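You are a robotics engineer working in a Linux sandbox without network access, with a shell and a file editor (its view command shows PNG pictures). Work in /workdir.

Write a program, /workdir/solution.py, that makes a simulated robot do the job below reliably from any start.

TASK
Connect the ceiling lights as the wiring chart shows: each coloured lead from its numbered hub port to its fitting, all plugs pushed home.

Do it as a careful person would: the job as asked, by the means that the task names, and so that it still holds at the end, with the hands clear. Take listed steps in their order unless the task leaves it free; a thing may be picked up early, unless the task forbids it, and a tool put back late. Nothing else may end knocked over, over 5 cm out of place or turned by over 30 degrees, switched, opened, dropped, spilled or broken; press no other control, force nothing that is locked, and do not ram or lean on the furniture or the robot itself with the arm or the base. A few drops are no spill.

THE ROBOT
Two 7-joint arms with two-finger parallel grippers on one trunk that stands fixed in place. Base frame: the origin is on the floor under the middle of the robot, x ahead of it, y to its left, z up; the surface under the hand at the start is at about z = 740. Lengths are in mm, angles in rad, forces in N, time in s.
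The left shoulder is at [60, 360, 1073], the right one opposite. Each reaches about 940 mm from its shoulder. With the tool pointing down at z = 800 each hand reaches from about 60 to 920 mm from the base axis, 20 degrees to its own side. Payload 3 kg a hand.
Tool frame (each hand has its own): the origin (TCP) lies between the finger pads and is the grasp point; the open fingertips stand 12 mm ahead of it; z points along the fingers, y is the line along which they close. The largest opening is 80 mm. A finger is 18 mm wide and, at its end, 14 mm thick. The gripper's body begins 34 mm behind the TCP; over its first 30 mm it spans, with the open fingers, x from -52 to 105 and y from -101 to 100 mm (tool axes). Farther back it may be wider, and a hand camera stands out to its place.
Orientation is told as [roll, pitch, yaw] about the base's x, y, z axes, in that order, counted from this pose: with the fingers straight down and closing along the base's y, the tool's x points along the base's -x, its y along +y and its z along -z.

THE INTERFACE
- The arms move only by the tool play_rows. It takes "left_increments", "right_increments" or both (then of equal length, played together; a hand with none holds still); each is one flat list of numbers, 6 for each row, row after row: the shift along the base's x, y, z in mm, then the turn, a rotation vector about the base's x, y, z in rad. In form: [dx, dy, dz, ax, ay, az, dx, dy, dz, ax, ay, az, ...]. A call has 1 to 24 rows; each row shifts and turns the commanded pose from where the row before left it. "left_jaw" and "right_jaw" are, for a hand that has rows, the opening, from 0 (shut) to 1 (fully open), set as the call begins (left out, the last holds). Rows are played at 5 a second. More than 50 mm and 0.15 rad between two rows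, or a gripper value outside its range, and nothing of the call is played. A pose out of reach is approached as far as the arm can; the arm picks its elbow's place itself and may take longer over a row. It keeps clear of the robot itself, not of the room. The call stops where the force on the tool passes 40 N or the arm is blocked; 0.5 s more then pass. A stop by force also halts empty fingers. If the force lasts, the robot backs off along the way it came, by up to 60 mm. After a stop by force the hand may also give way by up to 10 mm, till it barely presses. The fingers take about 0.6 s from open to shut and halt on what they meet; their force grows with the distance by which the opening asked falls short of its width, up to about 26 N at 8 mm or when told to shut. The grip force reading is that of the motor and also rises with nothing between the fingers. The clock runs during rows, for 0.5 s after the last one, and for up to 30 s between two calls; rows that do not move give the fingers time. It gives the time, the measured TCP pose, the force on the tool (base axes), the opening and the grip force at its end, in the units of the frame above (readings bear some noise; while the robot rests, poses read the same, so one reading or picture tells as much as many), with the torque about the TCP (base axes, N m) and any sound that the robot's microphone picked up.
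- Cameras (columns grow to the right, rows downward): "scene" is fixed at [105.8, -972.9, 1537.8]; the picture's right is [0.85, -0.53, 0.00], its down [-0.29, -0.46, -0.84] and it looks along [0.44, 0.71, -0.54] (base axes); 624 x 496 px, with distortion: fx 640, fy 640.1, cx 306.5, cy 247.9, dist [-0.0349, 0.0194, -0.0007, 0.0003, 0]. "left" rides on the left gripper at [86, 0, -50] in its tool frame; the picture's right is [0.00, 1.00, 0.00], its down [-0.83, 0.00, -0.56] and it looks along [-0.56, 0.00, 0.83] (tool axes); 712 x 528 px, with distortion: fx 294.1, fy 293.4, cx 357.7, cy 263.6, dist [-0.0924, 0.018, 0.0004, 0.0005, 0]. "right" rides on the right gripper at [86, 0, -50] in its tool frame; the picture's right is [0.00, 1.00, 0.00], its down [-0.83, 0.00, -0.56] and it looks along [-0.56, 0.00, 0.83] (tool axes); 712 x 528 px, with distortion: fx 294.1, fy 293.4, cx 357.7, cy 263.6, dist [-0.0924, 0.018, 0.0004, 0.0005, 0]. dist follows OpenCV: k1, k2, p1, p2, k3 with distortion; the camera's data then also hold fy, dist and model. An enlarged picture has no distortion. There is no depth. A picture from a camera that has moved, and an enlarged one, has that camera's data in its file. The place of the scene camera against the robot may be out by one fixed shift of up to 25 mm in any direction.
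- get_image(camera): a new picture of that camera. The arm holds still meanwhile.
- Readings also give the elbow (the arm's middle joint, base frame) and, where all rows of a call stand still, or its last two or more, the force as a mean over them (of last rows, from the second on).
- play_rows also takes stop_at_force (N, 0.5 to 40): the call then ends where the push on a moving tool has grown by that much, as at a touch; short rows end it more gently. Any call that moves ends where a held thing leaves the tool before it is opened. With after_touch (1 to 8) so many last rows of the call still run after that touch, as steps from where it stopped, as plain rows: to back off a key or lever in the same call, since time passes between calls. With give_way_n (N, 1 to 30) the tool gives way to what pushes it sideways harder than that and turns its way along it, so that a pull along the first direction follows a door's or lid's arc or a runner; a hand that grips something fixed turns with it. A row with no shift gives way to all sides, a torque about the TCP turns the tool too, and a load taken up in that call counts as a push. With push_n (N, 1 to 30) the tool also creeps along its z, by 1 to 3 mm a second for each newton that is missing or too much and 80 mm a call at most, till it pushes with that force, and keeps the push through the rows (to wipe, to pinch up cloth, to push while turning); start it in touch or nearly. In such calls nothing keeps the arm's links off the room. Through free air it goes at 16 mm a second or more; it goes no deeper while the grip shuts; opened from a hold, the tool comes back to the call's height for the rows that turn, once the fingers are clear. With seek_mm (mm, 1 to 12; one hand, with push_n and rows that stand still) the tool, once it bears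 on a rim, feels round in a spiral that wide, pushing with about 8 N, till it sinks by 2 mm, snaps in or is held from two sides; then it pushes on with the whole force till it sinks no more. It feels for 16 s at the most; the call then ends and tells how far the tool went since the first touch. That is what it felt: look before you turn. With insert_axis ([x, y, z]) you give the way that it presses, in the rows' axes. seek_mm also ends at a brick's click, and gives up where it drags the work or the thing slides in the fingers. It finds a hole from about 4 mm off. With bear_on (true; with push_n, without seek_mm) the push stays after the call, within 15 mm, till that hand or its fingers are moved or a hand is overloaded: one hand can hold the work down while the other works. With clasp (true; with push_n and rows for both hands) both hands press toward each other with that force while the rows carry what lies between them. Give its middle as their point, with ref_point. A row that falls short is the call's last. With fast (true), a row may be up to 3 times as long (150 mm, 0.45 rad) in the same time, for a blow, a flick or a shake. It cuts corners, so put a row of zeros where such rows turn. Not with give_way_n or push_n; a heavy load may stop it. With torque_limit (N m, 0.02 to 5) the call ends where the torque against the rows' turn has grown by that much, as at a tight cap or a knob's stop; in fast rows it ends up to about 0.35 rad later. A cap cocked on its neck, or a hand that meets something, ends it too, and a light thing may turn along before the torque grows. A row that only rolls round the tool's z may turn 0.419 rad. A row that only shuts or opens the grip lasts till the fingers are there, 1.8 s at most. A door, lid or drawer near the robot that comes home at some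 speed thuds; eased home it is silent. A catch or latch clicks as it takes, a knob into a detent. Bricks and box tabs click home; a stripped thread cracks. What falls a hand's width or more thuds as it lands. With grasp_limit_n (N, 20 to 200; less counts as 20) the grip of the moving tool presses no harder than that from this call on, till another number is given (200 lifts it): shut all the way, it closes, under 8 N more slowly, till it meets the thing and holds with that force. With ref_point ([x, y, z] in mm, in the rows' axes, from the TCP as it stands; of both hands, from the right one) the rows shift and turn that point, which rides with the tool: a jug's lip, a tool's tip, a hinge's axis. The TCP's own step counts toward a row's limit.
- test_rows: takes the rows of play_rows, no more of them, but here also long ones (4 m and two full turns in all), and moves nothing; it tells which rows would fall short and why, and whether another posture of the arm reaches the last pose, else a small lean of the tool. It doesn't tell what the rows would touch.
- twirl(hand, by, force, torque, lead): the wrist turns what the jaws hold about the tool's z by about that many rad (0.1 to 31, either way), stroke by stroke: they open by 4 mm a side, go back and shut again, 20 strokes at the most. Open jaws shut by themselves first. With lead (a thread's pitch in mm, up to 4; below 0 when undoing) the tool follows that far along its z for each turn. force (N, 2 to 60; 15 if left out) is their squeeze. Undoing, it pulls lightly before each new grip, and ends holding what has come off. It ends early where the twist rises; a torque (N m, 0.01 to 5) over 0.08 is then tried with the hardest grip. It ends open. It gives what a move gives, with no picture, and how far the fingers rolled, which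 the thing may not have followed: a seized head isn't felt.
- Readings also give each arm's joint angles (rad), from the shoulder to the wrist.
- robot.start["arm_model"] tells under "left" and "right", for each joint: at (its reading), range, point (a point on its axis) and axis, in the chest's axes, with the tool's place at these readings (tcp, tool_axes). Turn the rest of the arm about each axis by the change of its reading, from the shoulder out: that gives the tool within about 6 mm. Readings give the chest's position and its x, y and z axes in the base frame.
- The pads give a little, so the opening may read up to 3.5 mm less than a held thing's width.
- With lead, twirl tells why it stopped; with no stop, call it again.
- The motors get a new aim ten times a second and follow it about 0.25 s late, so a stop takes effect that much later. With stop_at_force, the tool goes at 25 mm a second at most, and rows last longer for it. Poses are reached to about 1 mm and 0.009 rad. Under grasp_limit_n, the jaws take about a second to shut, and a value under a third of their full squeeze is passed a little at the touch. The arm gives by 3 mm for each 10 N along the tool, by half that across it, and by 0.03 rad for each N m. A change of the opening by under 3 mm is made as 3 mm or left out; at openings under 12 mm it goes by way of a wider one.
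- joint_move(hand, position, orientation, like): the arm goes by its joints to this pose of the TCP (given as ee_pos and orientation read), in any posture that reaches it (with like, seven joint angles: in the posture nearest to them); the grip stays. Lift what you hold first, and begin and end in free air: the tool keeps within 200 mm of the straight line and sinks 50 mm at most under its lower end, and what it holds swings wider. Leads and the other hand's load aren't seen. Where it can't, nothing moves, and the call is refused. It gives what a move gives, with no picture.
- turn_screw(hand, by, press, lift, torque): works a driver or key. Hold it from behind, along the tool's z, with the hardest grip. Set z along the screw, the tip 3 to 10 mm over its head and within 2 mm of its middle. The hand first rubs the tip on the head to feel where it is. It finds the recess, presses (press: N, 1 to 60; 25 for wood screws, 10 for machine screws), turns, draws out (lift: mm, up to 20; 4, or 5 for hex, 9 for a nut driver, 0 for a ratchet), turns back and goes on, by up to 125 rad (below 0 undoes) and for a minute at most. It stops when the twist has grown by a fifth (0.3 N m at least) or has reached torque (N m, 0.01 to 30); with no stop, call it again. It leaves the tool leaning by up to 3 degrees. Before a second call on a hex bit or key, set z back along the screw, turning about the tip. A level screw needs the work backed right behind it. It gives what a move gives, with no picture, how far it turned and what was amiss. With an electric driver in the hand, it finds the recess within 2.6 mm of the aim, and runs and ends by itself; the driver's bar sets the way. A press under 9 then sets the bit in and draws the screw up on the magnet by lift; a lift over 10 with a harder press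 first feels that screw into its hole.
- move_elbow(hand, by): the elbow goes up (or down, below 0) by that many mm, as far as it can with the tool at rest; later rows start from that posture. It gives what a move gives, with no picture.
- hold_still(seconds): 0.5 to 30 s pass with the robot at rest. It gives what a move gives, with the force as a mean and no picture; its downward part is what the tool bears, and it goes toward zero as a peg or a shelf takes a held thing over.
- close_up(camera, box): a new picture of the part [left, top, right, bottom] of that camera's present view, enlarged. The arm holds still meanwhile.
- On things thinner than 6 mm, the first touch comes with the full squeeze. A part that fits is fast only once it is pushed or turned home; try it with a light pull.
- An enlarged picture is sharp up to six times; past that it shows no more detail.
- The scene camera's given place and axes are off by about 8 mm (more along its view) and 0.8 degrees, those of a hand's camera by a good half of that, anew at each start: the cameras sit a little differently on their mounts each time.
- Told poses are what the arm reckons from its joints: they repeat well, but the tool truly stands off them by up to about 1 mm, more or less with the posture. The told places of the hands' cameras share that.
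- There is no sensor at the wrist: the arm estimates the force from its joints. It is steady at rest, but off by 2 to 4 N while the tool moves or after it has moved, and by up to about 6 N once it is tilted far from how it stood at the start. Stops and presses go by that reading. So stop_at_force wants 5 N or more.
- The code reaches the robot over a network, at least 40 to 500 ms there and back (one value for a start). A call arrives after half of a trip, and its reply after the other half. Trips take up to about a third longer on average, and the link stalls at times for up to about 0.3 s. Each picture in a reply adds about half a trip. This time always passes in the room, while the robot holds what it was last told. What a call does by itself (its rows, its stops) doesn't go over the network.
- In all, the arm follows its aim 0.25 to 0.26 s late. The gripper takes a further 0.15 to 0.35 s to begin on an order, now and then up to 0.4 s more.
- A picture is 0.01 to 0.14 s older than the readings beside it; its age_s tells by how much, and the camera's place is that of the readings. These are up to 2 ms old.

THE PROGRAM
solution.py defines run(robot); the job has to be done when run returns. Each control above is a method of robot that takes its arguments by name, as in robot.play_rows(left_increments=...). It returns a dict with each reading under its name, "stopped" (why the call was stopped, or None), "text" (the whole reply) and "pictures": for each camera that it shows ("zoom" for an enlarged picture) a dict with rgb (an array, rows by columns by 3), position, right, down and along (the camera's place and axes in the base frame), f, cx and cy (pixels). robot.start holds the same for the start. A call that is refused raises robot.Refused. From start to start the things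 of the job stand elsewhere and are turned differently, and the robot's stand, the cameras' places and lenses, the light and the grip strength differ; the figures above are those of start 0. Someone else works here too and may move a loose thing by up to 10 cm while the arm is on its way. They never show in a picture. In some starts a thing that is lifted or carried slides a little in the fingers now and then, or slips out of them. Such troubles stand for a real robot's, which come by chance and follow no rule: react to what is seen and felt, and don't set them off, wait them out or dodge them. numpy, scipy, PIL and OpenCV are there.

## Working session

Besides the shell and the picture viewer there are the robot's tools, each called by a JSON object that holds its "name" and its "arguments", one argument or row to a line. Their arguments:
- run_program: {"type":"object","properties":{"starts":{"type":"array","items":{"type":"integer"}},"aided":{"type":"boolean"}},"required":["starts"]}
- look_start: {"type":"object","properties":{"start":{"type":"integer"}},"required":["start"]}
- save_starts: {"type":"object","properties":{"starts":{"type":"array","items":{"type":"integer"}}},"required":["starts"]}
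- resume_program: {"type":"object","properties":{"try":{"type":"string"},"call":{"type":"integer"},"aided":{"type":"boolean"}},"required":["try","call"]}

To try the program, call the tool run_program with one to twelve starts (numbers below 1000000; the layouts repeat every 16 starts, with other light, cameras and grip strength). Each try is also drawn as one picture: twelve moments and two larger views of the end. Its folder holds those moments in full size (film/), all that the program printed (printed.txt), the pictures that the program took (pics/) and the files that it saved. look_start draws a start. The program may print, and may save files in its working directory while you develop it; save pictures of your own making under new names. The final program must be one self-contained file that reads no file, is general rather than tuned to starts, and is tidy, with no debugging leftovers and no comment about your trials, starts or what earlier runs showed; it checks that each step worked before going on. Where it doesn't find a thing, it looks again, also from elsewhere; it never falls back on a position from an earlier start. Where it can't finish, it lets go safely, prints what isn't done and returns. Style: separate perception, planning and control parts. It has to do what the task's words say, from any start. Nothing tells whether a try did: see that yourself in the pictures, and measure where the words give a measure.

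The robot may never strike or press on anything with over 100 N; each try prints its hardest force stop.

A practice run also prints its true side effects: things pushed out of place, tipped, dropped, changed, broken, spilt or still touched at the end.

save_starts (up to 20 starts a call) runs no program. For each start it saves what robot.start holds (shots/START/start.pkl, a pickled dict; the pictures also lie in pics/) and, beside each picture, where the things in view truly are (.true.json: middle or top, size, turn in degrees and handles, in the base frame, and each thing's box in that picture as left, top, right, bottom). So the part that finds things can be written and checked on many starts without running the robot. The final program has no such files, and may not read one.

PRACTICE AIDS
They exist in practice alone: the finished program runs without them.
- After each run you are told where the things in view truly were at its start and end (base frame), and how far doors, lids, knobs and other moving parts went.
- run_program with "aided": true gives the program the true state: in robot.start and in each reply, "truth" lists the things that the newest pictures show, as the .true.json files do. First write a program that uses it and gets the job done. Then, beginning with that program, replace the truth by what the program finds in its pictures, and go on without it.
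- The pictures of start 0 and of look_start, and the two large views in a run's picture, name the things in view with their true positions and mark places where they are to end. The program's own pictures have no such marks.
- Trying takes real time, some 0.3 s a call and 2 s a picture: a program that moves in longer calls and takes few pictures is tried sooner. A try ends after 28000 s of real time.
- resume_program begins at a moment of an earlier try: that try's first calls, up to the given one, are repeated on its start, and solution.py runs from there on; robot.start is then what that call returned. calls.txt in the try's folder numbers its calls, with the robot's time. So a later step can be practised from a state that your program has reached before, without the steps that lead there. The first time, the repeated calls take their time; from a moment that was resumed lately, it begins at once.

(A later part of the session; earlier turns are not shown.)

```bash
cd /workdir/dev; wc -l src/*.py harness.py; cat src/00_head.py src/10_geometry.py src/20_calib.py
```

```text
   33 src/00_head.py
  127 src/10_geometry.py
   62 src/20_calib.py
  162 src/30_row.py
  236 src/40_plugs.py
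  407 src/50_plan.py
  126 src/60_control.py
  389 src/70_job.py
  106 harness.py
 1648 total
"""Connect the ceiling lights as the wiring chart shows.

Lengths are in mm and angles in rad, in the robot's base frame.  A heading is
the direction of a plug's nose, counted from the base's x axis.
"""
import heapq
import itertools
from collections import Counter
from contextlib import contextmanager, suppress
from dataclasses import dataclass, field

import cv2
import numpy as np
from PIL import Image, ImageDraw, ImageFont
from scipy.optimize import least_squares, linear_sum_assignment
from scipy.spatial.distance import cdist
from scipy.spatial.transform import Rotation

HANDS = ("left", "right")
SIDE = {"left": 1, "right": -1}
UP = np.array([0.0, 0.0, 1.0])

# The parts.  A plug's frame: origin in the middle of its length, x along its nose, z up.
PLUG_WIDTH, PLUG_HEIGHT = 28.0, 18.0
PLUG_REAR, PLUG_SHOULDER, PLUG_TIP = -26.5, 13.5, 26.5
SOCKET_WIDTH, SOCKET_HEIGHT, SOCKET_LEVEL = 22.5, 10.5, 30.0
NOMINAL_TABLE = 740.0


class Trouble(Exception):
    """A step did not work."""


# ======================================================================
# Geometry
# ======================================================================

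TOOL_DOWN = np.diag([-1.0, 1.0, -1.0])


def turned(axes, angles):
    return Rotation.from_euler(axes, angles).as_matrix()


def wrapped(angle):
    return (angle + np.pi) % (2 * np.pi) - np.pi


def along(heading):
    return np.array([np.cos(heading), np.sin(heading), 0.0])


def grid(*axes):
    return np.stack(np.meshgrid(*axes, indexing="ij"), -1).astype(float)


def lattice(*blocks):
    """One list of points from blocks that each give their x, y and z values."""
    return np.vstack([grid(*block).reshape(-1, 3) for block in blocks]).astype(np.float32)


@dataclass(eq=False)
class Pose:
    """A frame: its origin and its axes, as columns."""
    origin: np.ndarray
    axes: np.ndarray

    def __matmul__(self, other):
        return Pose(self.place(other.origin), self.axes @ other.axes)

    def place(self, points):
        return np.asarray(points) @ self.axes.T + self.origin

    def inverse(self):
        return Pose(-self.origin @ self.axes, self.axes.T)

    def shifted(self, by):
        return Pose(self.origin + by, self.axes)

    @property
    def heading(self):
        return np.arctan2(self.axes[1, 0], self.axes[0, 0])

    @property
    def pitch(self):
        return np.arcsin(self.axes[2, 0])


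@dataclass
class Poses:
    """Many frames at once."""
    origins: np.ndarray
    axes: np.ndarray

    def __matmul__(self, other):
        return Poses(self.origins + self.axes @ other.origin, self.axes @ other.axes)

    def place(self, points):
        return points @ self.axes.transpose(0, 2, 1) + self.origins[:, None]

    def local(self, point):
        return ((point - self.origins)[:, None] @ self.axes).astype(np.float32)


def level_pose(origin, heading):
    return Pose(np.array(origin, float), turned("z", heading))


def tool_pose(origin, yaw=0.0, tilt=0.0):
    """The tool pointing down, its camera looking along yaw, its fingers tilted that way."""
    return Pose(np.array(origin, float), turned("yz", [-tilt, yaw]) @ TOOL_DOWN)


def values_at(image, pixels, outside=0):
    return cv2.remap(image, pixels.astype(np.float32), None, cv2.INTER_LINEAR, borderValue=(outside,) * 4)


class View:
    """A picture with its camera, corrected by the mount's error (turn and shift, camera axes) and its colour cast."""

    def __init__(self, picture, mount=np.zeros(6), cast=np.zeros(3)):
        self.rgb = np.ascontiguousarray(picture["rgb"])
        self.tones = np.log(self.rgb.astype(np.float32) + 8) - np.float32(cast)
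        told = Rotation.from_matrix(np.array([picture["right"], picture["down"], picture["along"]]).T)
        self.origin = np.array(picture["position"], float) + told.apply(mount[3:])
        self.axes = (told * Rotation.from_rotvec(mount[:3])).as_matrix()
        self.focal = np.array([picture["f"], picture.get("fy", picture["f"])], float)
        self.centre = np.array([picture["cx"], picture["cy"]], float)
        self.lens = np.array(picture.get("dist", np.zeros(5)), float)

    def project(self, points):
        """Pixels of the points; those behind the camera or far aside land outside the picture."""
        local = (np.asarray(points, float) - self.origin) @ self.axes
        depth = np.maximum(local[..., 2], 1e-3)
        x, y = np.clip(local[..., 0] / depth, -2.2, 2.2), np.clip(local[..., 1] / depth, -2.2, 2.2)
        k1, k2, p1, p2, k3 = self.lens
        r = x * x + y * y
        radial = 1 + r * (k1 + r * (k2 + r * k3))
        bent = [x * radial + 2 * p1 * x * y + p2 * (r + 2 * x * x),
                y * radial + p1 * (r + 2 * y * y) + 2 * p2 * x * y]
        return np.stack(bent, -1) * self.focal + self.centre

    def local_rays(self, pixels):
        matrix = np.array([[self.focal[0], 0, self.centre[0]], [0, self.focal[1], self.centre[1]], [0, 0, 1]])
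        flat = cv2.undistortPointsIter(np.asarray(pixels, float).reshape(-1, 1, 2), matrix, self.lens,
                                       None, None, (3, 30, 1e-6)).reshape(-1, 2)
        rays = np.c_[flat, np.ones(len(flat))]
        return rays / np.linalg.norm(rays, axis=1, keepdims=True)

    def sample(self, image, points, outside=np.nan):
        """The image's values at a sheet of points."""
        return values_at(image, self.project(points), outside)

    def unhidden(self):
        """Mask of the pixels that the open gripper does not cover."""
        rows, columns = np.indices(self.rgb.shape[:2])
        x, y = (columns - self.centre[0]) / self.focal[0], (rows - self.centre[1]) / self.focal[1]
        return (y < 0.24) | ((abs(x) < 0.26) & (y < 0.68))


# ======================================================================
# Perception: the cameras and the table's level
# ======================================================================

def calibrate(pictures):
    """The mount error of one hand's camera, from features shared by its pictures, and those features' places."""
    views = [View(picture) for picture in pictures]
    sift = cv2.SIFT_create(contrastThreshold=0.01, enable_precise_upscale=True)
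    features = []
    for view in views:
        keys, codes = sift.detectAndCompute(cv2.cvtColor(view.rgb, cv2.COLOR_RGB2GRAY),
                                            view.unhidden().astype(np.uint8))
        features.append((view.local_rays([key.pt for key in keys]), codes))
    which, rays = [], []
    for a, b in itertools.combinations(range(len(views)), 2):
        for best, second in cv2.BFMatcher().knnMatch(features[a][1], features[b][1], k=2):
            if best.distance < 0.75 * second.distance:
                which.append((a, b))
                rays.append((features[a][0][best.queryIdx], features[b][0][best.trainIdx]))
    if len(which) < 50:
        raise Trouble("the pictures have too little in common")
    origins = np.array([view.origin for view in views])[np.array(which)]
    axes = np.array([view.axes for view in views])[np.array(which)]
    rays = np.array(rays)

    def meet(mount):
        """For each pair of rays: the miss in pixels, the two ranges and the meeting point."""
        start = origins + axes @ mount[3:]
        way = np.einsum("npij,npj->npi", axes, rays @ Rotation.from_rotvec(mount[:3]).as_matrix().T)
        base, normal = start[:, 1] - start[:, 0], np.cross(way[:, 0], way[:, 1])
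        size = np.linalg.norm(normal, axis=1) + 1e-9
        ranges = np.einsum("npi,ni->np", np.cross(base[:, None], way[:, ::-1]), normal) / size[:, None] ** 2
        miss = (normal * base).sum(1) / size / np.linalg.norm(ranges, axis=1) * views[0].focal[0]
        return miss, ranges, start[:, 0] + way[:, 0] * ranges[:, :1]

    mount = np.zeros(6)
    miss, ranges, _ = meet(mount)
    sound = (abs(miss) < 10) & (ranges.min(1) > 80) & (ranges.max(1) < 900)
    origins, axes, rays = origins[sound], axes[sound], rays[sound]
    usual = np.array([0.008] * 3 + [3.0] * 3)
    for scale in (2.0, 0.5):
        mount = least_squares(lambda m: np.r_[meet(m)[0], 0.3 * m / usual], mount,
                              loss="cauchy", f_scale=scale, x_scale=usual).x
    miss, _, points = meet(mount)
    return mount, points[abs(miss) < 1]


def colour_cast(pictures):
    """The cast of one hand's camera, from the grey of the gripper at the foot of its pictures."""
    greys = np.vstack([View(picture).tones[-12:, 200:-200].reshape(-1, 3) for picture in pictures])
    return np.median(greys - greys.mean(1, keepdims=True), axis=0)


def table_level(points):
    """The height at which most features lie; the stated height if the top is too plain to show any."""
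    heights = points[abs(points[:, 2] - NOMINAL_TABLE) < 25, 2]
    if len(heights) < 10:
        return NOMINAL_TABLE
    crowded = heights[(abs(heights - heights[:, None]) < 1.5).sum(1).argmax()]
    return float(np.median(heights[abs(heights - crowded) < 3]))
```

```bash
cd /workdir/dev; cat src/30_row.py src/40_plugs.py
```

```text
# ======================================================================
# Perception: sockets, labels and the wiring chart
# ======================================================================

COLOURS = ("white", "red", "blue", "black")
PORTS = ("1", "2", "3", "4")
# For each fitting: the label over its socket and the first word of its name on the chart.
FITTINGS = {"exit sign": ("EXIT", "EXIT"), "presence sensor": ("SENSOR", "PRESENCE"),
            "white downlight": ("LED 9 W", "WHITE"), "black downlight": ("LED 9 W", "BLACK")}


def brightness(view):
    return np.where(view.unhidden(), view.rgb.max(2).astype(np.float32), np.nan)


def face_sheet(pose, wide, low, high, step):
    """Points of an upright face round the pose's origin, laid out as a picture seen from the front."""
    z, y = np.meshgrid(np.arange(high, low - step / 2, -step), np.arange(wide, -wide - step / 2, -step),
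                       indexing="ij")
    return pose.place(np.stack([0 * y, y, z], -1))


def socket_likeness(view, image, pose, wide, high, step):
    """How much each point of the face looks like a socket: a dark slot, or a light rim on a dark box."""
    pattern = face_sheet(level_pose((0, 0, 0), 0), 16, -9, 9, step)
    edge = np.maximum(abs(pattern[..., 1]) - SOCKET_WIDTH / 2, abs(pattern[..., 2]) - SOCKET_HEIGHT / 2)
    face = view.sample(image, face_sheet(pose, wide + 16, -high - 9, high + 9, step))
    seen = np.isfinite(face)
    face = np.where(seen, face, 0)
    likeness = np.maximum(*(cv2.matchTemplate(face, shape.astype(np.float32), cv2.TM_CCOEFF_NORMED) for shape in
                            (np.tanh(edge + 0.3), np.exp(-(edge - 0.3) ** 2) + 0.2 * (edge > 0))))
    whole = cv2.matchTemplate(seen.astype(np.float32), np.ones(edge.shape, np.float32), cv2.TM_CCORR) > edge.size - 1
    return np.where(whole, likeness, 0), whole


def sharpness(view, points):
    """Weight of a view for points on a face that looks toward the robot: more when near and square on."""
    way = points - view.origin
    return (np.maximum(way[..., 0], 0) * 200 ** 2 / np.linalg.norm(way, axis=-1) ** 3) ** 2


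def find_sockets(views, table):
    """The sockets and a few runners-up, as (pose, likeness), with x into the socket."""
    images = [brightness(view) for view in views]

    def swept(pose, wide, high, step):
        sheet = face_sheet(pose, wide, -high, high, step)
        total, weights = 0, 0.1
        for view, image in zip(views, images):
            likeness, whole = socket_likeness(view, image, pose, wide, high, step)
            weight = whole * sharpness(view, sheet)
            total = total + weight * cv2.GaussianBlur(cv2.dilate(likeness, np.ones((3, 3))), (3, 3), 0)
            weights = weights + weight
        return total / weights, sheet

    def peaks(layers, count):
        scores, points = (np.concatenate([layer[k].reshape((-1,) + layer[k].shape[2:]) for layer in layers])
                          for k in (0, 1))
        for _ in range(count):
            best = scores.argmax()
            yield scores[best], points[best]
            scores[abs(points[:, 1] - points[best, 1]) < 40] = -1

    level = table + SOCKET_LEVEL
    rough = [point for _, point in peaks([swept(level_pose((x, 0, level), 0), 510, 1.5, 1.5)
                                          for x in np.arange(660, 880, 3)], 5)]
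    slope = np.median([(a[0] - b[0]) / (a[1] - b[1]) for a, b in itertools.combinations(rough, 2)])
    face = np.median([point[0] - slope * point[1] for point in rough])
    found = list(peaks([swept(level_pose((face + shift, 0, level), -slope), 510, 3, 0.75)
                        for shift in np.arange(-6, 6.1)], len(PORTS) + len(FITTINGS) + 2))
    plain = np.array([point for score, point in found if score > 0.55])
    if len(plain) < 6:
        raise Trouble("the sockets cannot be seen")
    slope, face = np.polyfit(plain[:, 1], plain[:, 0], 1)
    return [(level_pose((face + slope * y, y, np.median(plain[:, 2])), -slope), score) for score, (_, y, _) in found]


def word_likeness(ink, word, heights):
    """How well the word, with letters of one of these heights in pixels, fits round each pixel."""
    sheet = Image.new("L", (60 * len(word) + 40, 100))
    ImageDraw.Draw(sheet).text((20, 15), word, 255, ImageFont.load_default(60), stroke_width=2)
    left, top, right, bottom = sheet.getbbox()
    letters = np.array(sheet.crop((left - 14, top - 10, right + 14, bottom + 10)), np.float32)
    best = np.full(ink.shape, -1.0)
    for height, stretch in itertools.product(heights, (0.92, 0.96, 1.0, 1.04, 1.08, 1.12)):
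        scale = height / (bottom - top)
        shape = cv2.resize(letters, None, fx=scale * stretch, fy=scale, interpolation=cv2.INTER_AREA)
        if shape.shape[0] <= ink.shape[0] and shape.shape[1] <= ink.shape[1]:
            fit = cv2.matchTemplate(*(cv2.GaussianBlur(image, (0, 0), height / 14) for image in (ink, shape)),
                                    cv2.TM_CCOEFF_NORMED)
            part = best[shape.shape[0] // 2:, shape.shape[1] // 2:][:fit.shape[0], :fit.shape[1]]
            np.maximum(part, fit, out=part)
    return best


def ink_of(face):
    """How much darker than the paper round it each pixel is, with a faint grain that keeps bare paper from matching."""
    face = np.nan_to_num(face)
    paper = cv2.morphologyEx(face, cv2.MORPH_CLOSE, np.ones((13, 13)))
    return ((paper - face) / (paper + 20) + np.random.default_rng(0).normal(0, 0.05, face.shape)).astype(np.float32)


def name_sockets(views, found):
    """The sockets by name, from the label over each; the black downlight's label is light on dark."""
    labels = {port: (port, (28, 31, 34)) for port in PORTS}
    labels.update({name: (label, (18, 19.5, 21)) for name, (label, _) in FITTINGS.items()})
    scores = []
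    for pose, likeness in found:
        seen = (view.sample(brightness(view), face_sheet(pose, 36, 5, 34, 0.5))
                for view in sorted(views, key=lambda view: -sharpness(view, pose.origin)))
        faces = list(itertools.islice((face for face in seen if np.isfinite(face).all()), 2))
        inks = {name: [ink_of(255 - face if name == "black downlight" else face) for face in faces] for name in labels}
        scores.append([likeness + max((word_likeness(ink, *label).max() for ink in inks[name]), default=0)
                       for name, label in labels.items()])
    rows, columns = linear_sum_assignment(scores, maximize=True)
    if np.array(scores)[rows, columns].min() < 1.2:
        raise Trouble("the labels on the boxes cannot be read")
    return {list(labels)[column]: found[row][0] for row, column in zip(rows, columns)}


def find_chart(points, face, table):
    """Pose of the board behind the boxes (x into it, z up its slope), from the features that lie on it."""
    points = points[(points[:, 0] > face + 70) & (points[:, 0] < face + 400) & (points[:, 2] > table + 40)]
    if len(points) < 20:
        raise Trouble("the wiring chart cannot be seen")
    trios = points[np.random.default_rng(0).integers(len(points), size=(300, 3))]
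    normals = np.cross(trios[:, 1] - trios[:, 0], trios[:, 2] - trios[:, 0])
    near = abs(((points[:, None] - trios[:, 0]) * normals).sum(2)) < 5 * np.linalg.norm(normals, axis=1)
    points = points[near[:, near.sum(0).argmax()]]
    normal = np.linalg.svd(points - points.mean(0), full_matrices=False)[2][2]
    normal *= np.sign(normal[0])
    axes = turned("yz", [-np.arcsin(normal[2]), np.arctan2(normal[1], normal[0])])
    return Pose(axes @ np.percentile(points @ axes, [2, 98], axis=0).mean(0), axes)


def read_chart(view, board):
    """For each colour of lead, its port and its fitting.  The chart's rows are the ports, from the top."""
    step = 0.7
    ink = ink_of(view.sample(view.rgb.max(2).astype(np.float32), face_sheet(board, 270, -190, 190, step)))
    heights = np.arange(10, 15.1, 0.7) / step
    likeness, rows = word_likeness(ink, "LEAD", heights), []
    for _ in PORTS:
        row, column = np.unravel_index(likeness.argmax(), likeness.shape)
        rows.append((row, column))
        likeness[max(row - 30, 0):row + 30] = -1

    def read(words, start, end, what):
        """One of the words for each row; one row may be illegible, as it gets the word left over."""
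        windows = [ink[max(row - 24, 0):row + 24, max(column + round(start / step), 0):column + round(end / step)]
                   for row, column in sorted(rows)]
        scores = np.array([[word_likeness(window, word, heights).max() if window.size else -1
                            for word in words.values()] for window in windows])
        chosen = linear_sum_assignment(scores, maximize=True)
        if np.sort(scores[chosen])[1] < 0.6:
            raise Trouble(f"{what} cannot be read")
        return [list(words)[column] for column in chosen[1]]

    colours = read({colour: colour.upper() for colour in COLOURS}, -105, -15, "the chart's leads")
    fittings = read({name: word for name, (_, word) in FITTINGS.items()}, 50, 200, "the chart's fittings")
    return dict(zip(colours, zip(PORTS, fittings)))


# ======================================================================
# Perception: the table and the plugs
# ======================================================================

BODY = np.array([(PLUG_REAR, -PLUG_WIDTH / 2, -PLUG_HEIGHT / 2), (PLUG_SHOULDER, PLUG_WIDTH / 2, PLUG_HEIGHT / 2)])
NOSE = np.array([(PLUG_SHOULDER, -11.0, -5.0), (PLUG_TIP, 11.0, 5.0)])
BOOT = np.array([(PLUG_REAR - 13, -6.0, -6.0), (PLUG_REAR, 6.0, 6.0)])
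SURE, SURELY_HELD = 0.66, 1.2  # likenesses from which a plug counts as seen, on the table and in the fingers

# The ways a plug can lie, from its pose when flat: a kinked cable may lift its nose or roll it on its side.
FLAT = level_pose((0, 0, 0), 0)
POSTURES = [Pose((-PLUG_REAR * np.sin(pitch) - PLUG_HEIGHT / 2 * (1 - np.cos(pitch))) * UP, turned("y", -pitch))
            for pitch in (0.2, 0.35, 0.5)] + [Pose((PLUG_WIDTH - PLUG_HEIGHT) / 2 * UP, turned("x", np.pi / 2))]


def is_on_its_side(plug):
    return plug.axes[2, 2] < 0.5


@dataclass
class Table:
    level: float
    front: float
    back: float

    def flat(self, plug):
        """The plug's pose if it lay flat."""
        return level_pose((*plug.origin[:2], self.level + PLUG_HEIGHT / 2), plug.heading)

    def sheet(self, step, aim, radius):
        """Points of the top near the aim."""
        return grid(np.arange(max(self.front, aim[0] - radius), min(self.back, aim[0] + radius), step),
                    np.arange(aim[1] - radius, aim[1] + radius, step), [self.level])[:, :, 0]


def find_table(views, level, face):
    """The strip of table on which leads may lie, from the edge nearest the robot."""
    sheet = grid(np.arange(face - 400, face - 140, 2), np.arange(-400, 400, 8), [level])[:, :, 0]
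    tops = [view.sample(view.tones, sheet) for view in views]
    steps = np.concatenate([np.linalg.norm(top[2:] - top[:-2], axis=2) for top in tops], axis=1)
    return Table(level, sheet[1 + np.median(np.nan_to_num(steps), axis=1).argmax(), 0, 0], face + 90)


def ramp(value, zero, one):
    return np.clip((value - zero) / (one - zero), 0, 1)


def weighted(terms, weights):
    return (terms * weights).sum(1) / (weights.sum(1) + 1)


def best_fit(fits):
    return max(fits, key=lambda fit: fit[1])


def crosses(box, start, way, near):
    """Whether the lines start + t * way meet the box at some t above near."""
    enter, leave = near, np.inf
    for axis in range(3):
        rate = 1 / (way[..., axis] + np.float32(1e-6))
        first, second = ((np.float32(side) - start[..., axis]) * rate for side in box[:, axis])
        enter, leave = np.maximum(enter, np.minimum(first, second)), np.minimum(leave, np.maximum(first, second))
    return leave > enter


def plug_edges():
    """Points on the plug's rounded edges, with each edge's direction and the normals of its two faces."""
    edges = []
    for box, axis, ends in itertools.product((BODY, NOSE), range(3), itertools.product((0, 1), repeat=2)):
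        others = [k for k in range(3) if k != axis]
        normals = np.eye(3)[others] * (2 * np.array(ends) - 1)[:, None]
        if box is NOSE and normals[0, 0] < 0:
            continue
        corner = np.zeros(3)
        corner[others] = box[ends, others]
        low, high = box[0, axis] + 3, box[1, axis] - 3
        for place in np.linspace(low, high, 2 + int((high - low) / 6)):
            edges.append([corner + place * np.eye(3)[axis] - 0.45 * normals.sum(0), np.eye(3)[axis], *normals])
    return np.array(edges, np.float32).transpose(1, 0, 2)


EDGES = plug_edges()
SHELL = lattice(((-23, -12, 0, 10), (-11, 0, 11), (7,)), ((-23, 10), (-11, 11), (-4,)),
                ((17, 21, 24), (-9, -7, 7, 9), (3,)))
INSIDE = np.vstack([SHELL, lattice((range(-51, -29, 3), (0,), (0,)))])
AROUND = lattice(((-20, -6, 8, 22), (-18, 18), (-6, 8)), ((30, 33, 36), (-4, 0, 4), (0,)),
                 ((-32, -36, -40), (-10, 10), (-2, 2)))


class Look:
    """A view of the table round an aim, prepared for finding plugs in it."""

    def __init__(self, view, table, aim):
        self.view, self.table, self.aim = view, table, aim
        self.clear = view.unhidden()
        self.tones = {}
        red, green, blue = self.blurred(1.0).transpose(2, 0, 1)
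        light, warmth = (red + green + blue) / 3, red - blue
        top = view.sample(np.where(self.clear, light, np.nan), table.sheet(4, aim, 300)[:55])
        if np.isfinite(top).sum() < 50:
            raise Trouble("the table is not in view")
        light -= np.nanmedian(top)
        self.masks = {"white": ramp(abs(warmth), 0.2, 0.1) * ramp(light, 0.1, 0.55),
                      "black": ramp(warmth, 0.08, 0) * ramp(warmth, -0.3, -0.18) * ramp(light, 0.75, 0.45),
                      "red": ramp((red - green) * np.exp(light), 0.22, 0.4),
                      "blue": ramp(-warmth * np.exp(light), 0.16, 0.35)}

    def blurred(self, blur):
        if blur not in self.tones:
            self.tones[blur] = cv2.GaussianBlur(self.view.tones, (0, 0), blur)
        return self.tones[blur]

    def blur_for(self, point, length):
        """That length at that point in pixels, to the half pixel."""
        return max(1.0, round(2 * length * self.view.focal[0] / np.linalg.norm(point - self.view.origin)) / 2)

    def edges(self, poses, blur):
        """For many poses: how strongly the picture shows each edge point, and whether that point is in sight."""
        eye = poses.local(self.view.origin)
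        points, ways, *normals = EDGES
        seen = np.maximum(*(((eye - points) * normal).sum(2) for normal in normals)) > 0
        for core in (BODY - [(-1.2,), (1.2,)], NOSE - [(-1.2,), (1.2,)], BOOT):
            seen &= ~crosses(core, points, eye - points, 0)
        here = self.view.project(poses.place(points))
        aside = (self.view.project(poses.place(points + ways)) - here)[..., ::-1] * (1, -1)
        aside *= blur / (np.linalg.norm(aside, axis=2, keepdims=True) + 1e-6)
        tones = self.blurred(blur)
        step = np.linalg.norm(values_at(tones, here + aside) - values_at(tones, here - aside), axis=2)
        return step / (step + 0.25), seen

    def tint(self, colour, points):
        return self.view.sample(self.masks[colour], points, outside=0)

    def likeness(self, colour, poses, blur):
        """For many poses: how well a plug so placed explains the picture's edges and colours, about 1 at best."""
        eye = poses.local(self.view.origin)
        free = ~(crosses(BODY * 1.1, AROUND, eye - AROUND, -9) | crosses(NOSE * 1.1, AROUND, eye - AROUND, -9))
        spill = weighted(self.tint(colour, poses.place(AROUND)), free)
        fill = self.tint(colour, poses.place(INSIDE)).mean(1) - 0.7 * spill
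        return 0.7 * weighted(*self.edges(poses, blur)) + 0.5 * fill

    def held_likeness(self, colour, poses, blur):
        """The like for a plug between the fingers, where every further edge in sight counts in favour."""
        strength, seen = self.edges(poses, blur)
        ahead = AROUND[AROUND[:, 0] > 5]
        fill = self.tint(colour, poses.place(SHELL)).mean(1) - 0.7 * self.tint(colour, poses.place(ahead)).mean(1)
        return ((strength - 0.15) * seen).sum(1) / 32 + fill

    def seated_likeness(self, colour, poses, blur):
        """The like for a plug whose nose is hidden in a socket."""
        strength, seen = self.edges(poses, blur)
        outer, behind = INSIDE[INSIDE[:, 0] < PLUG_SHOULDER], AROUND[AROUND[:, 0] < PLUG_REAR - 8]
        fill = self.tint(colour, poses.place(outer)).mean(1) - 0.7 * self.tint(colour, poses.place(behind)).mean(1)
        return 0.7 * weighted(strength, seen & (EDGES[0, :, 0] < PLUG_SHOULDER - 2)) + 0.5 * fill

    def fit(self, measure, colour, pose, spread, rounds, finest, posture=FLAT):
        """The best pose near this one, and its measure; spread is in the plug's own shifts and turns."""
        random, best, spread = np.random.default_rng(0), np.zeros(6), np.array(spread, float)
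        for k in range(rounds):
            tries = best + random.normal(size=(160, 6)) * spread
            tries[0] = best
            turns = Rotation.from_rotvec(tries[:, 3:]).as_matrix()
            poses = Poses(pose.place(tries[:, :3]), pose.axes @ turns) @ posture
            scores = measure(colour, poses, self.blur_for(pose.origin, 1.6 if k < rounds / 2 else finest))
            elite = tries[np.argsort(-scores)[:14]]
            best, spread = elite.mean(0), 0.25 * spread + 0.75 * elite.std(0)
        return Pose(poses.origins[scores.argmax()], poses.axes[scores.argmax()]), scores.max()

    def refit(self, colour, pose):
        """The pose of the plug that lies near that one, and its likeness.  It is flat unless plainly seen not to be."""
        spread = (2.5, 2.5, 0, 0, 0, 0.12)
        flat, score = self.fit(self.likeness, colour, self.table.flat(pose), spread, 7, 0.8)
        if score > SURE - 0.12 and np.linalg.norm(flat.origin - self.aim) < 120:
            other, better = best_fit(self.fit(self.likeness, colour, flat, spread, 7, 0.8, posture)
                                     for posture in POSTURES)
            if better - 0.03 > score:
                return other, better - 0.03
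        return flat, score

    def held(self, colour, pose):
        """The pose of a plug in the fingers, which may have slid or tipped away from that one, and its likeness."""
        fits = []
        for _ in range(3):
            for pitch, rise in itertools.product((0, -0.3, 0.3), (0, -5, 6)):
                start = pose @ Pose((rise - 13 * pitch) * UP, turned("y", pitch))
                fits.append(self.fit(self.held_likeness, colour, start, (2.5, 0.6, 2.5, 0, 0.1, 0), 12, 0.4))
            before, (pose, score) = pose, best_fit(fits)
            if np.linalg.norm(pose.origin - before.origin) < 4:
                break
        return pose, score

    def gap(self, colour, home):
        """How far the plug stands out from that pose in its socket; None if none is seen there."""
        starts = (home @ level_pose((-out, 0, 0), 0) for out in (0, 5, 10))
        pose, score = best_fit(self.fit(self.seated_likeness, colour, start, (2, 1, 0, 0, 0, 0), 7, 0.8)
                               for start in starts)
        return -(home.inverse() @ pose).origin[0] if score > SURE else None

    def sees(self, points, screens):
        """Whether none of the (pose, corners) boxes hides each point."""
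        return ~np.any([crosses(box, pose.inverse().place(points), (self.view.origin - points) @ pose.axes, 0)
                        for pose, box in screens], axis=0)

    def plugs(self, colour, radius, screens):
        """Sightings, as (pose, likeness, colour), of plugs that lie near the aim; some may claim the same room."""
        sheet = self.table.sheet(2, self.aim, radius) + (PLUG_HEIGHT - 4) * UP
        mask = np.nan_to_num(self.view.sample(np.where(self.clear, self.masks[colour], 0), sheet))
        seeds = sheet[::2, ::2][(cv2.blur(mask, (10, 10)) > 0.6)[::2, ::2] & (cv2.blur(mask, (50, 50)) < 0.7)[::2, ::2]]
        seeds = seeds[self.sees(seeds, screens)] - (PLUG_HEIGHT / 2 - 4) * UP
        if not len(seeds):
            return []
        headings = np.arange(0, 2 * np.pi, np.pi / 10)
        places = np.array([seeds + 5 * along(heading) for heading in headings])
        blur = self.blur_for(self.aim, 2.2)
        scores = np.array([self.likeness(colour, Poses(origins, turned("z", heading)[None]), blur)
                           for origins, heading in zip(places, headings)])
        found = []
        while len(found) < 14 and scores.max() > 0.42:
            turn, seed = np.unravel_index(scores.argmax(), scores.shape)
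            found.append(self.refit(colour, level_pose(places[turn, seed], headings[turn])))
            if found[-1][1] > SURE:
                found.append(self.refit(colour, found[-1][0] @ level_pose((-7, 0, 0), np.pi)))
            scores[np.ix_(abs(wrapped(headings - headings[turn])) < 0.8,
                          np.linalg.norm(seeds - seeds[seed], axis=1) < 16)] = 0
        return [(pose, score, colour) for pose, score in found
                if score > SURE and self.sees(pose.place((-6, 0, PLUG_HEIGHT / 2)), screens)]


def distinct(sightings):
    """Of the sightings that claim the same room, the best; best first."""
    kept = []
    for sighting in sorted(sightings, key=lambda item: -item[1]):
        if not any((abs((other.inverse() @ sighting[0]).place(SHELL)[:, :2]) < (22, 11)).all(1).any()
                   for other, _, _ in kept):
            kept.append(sighting)
    return kept
```

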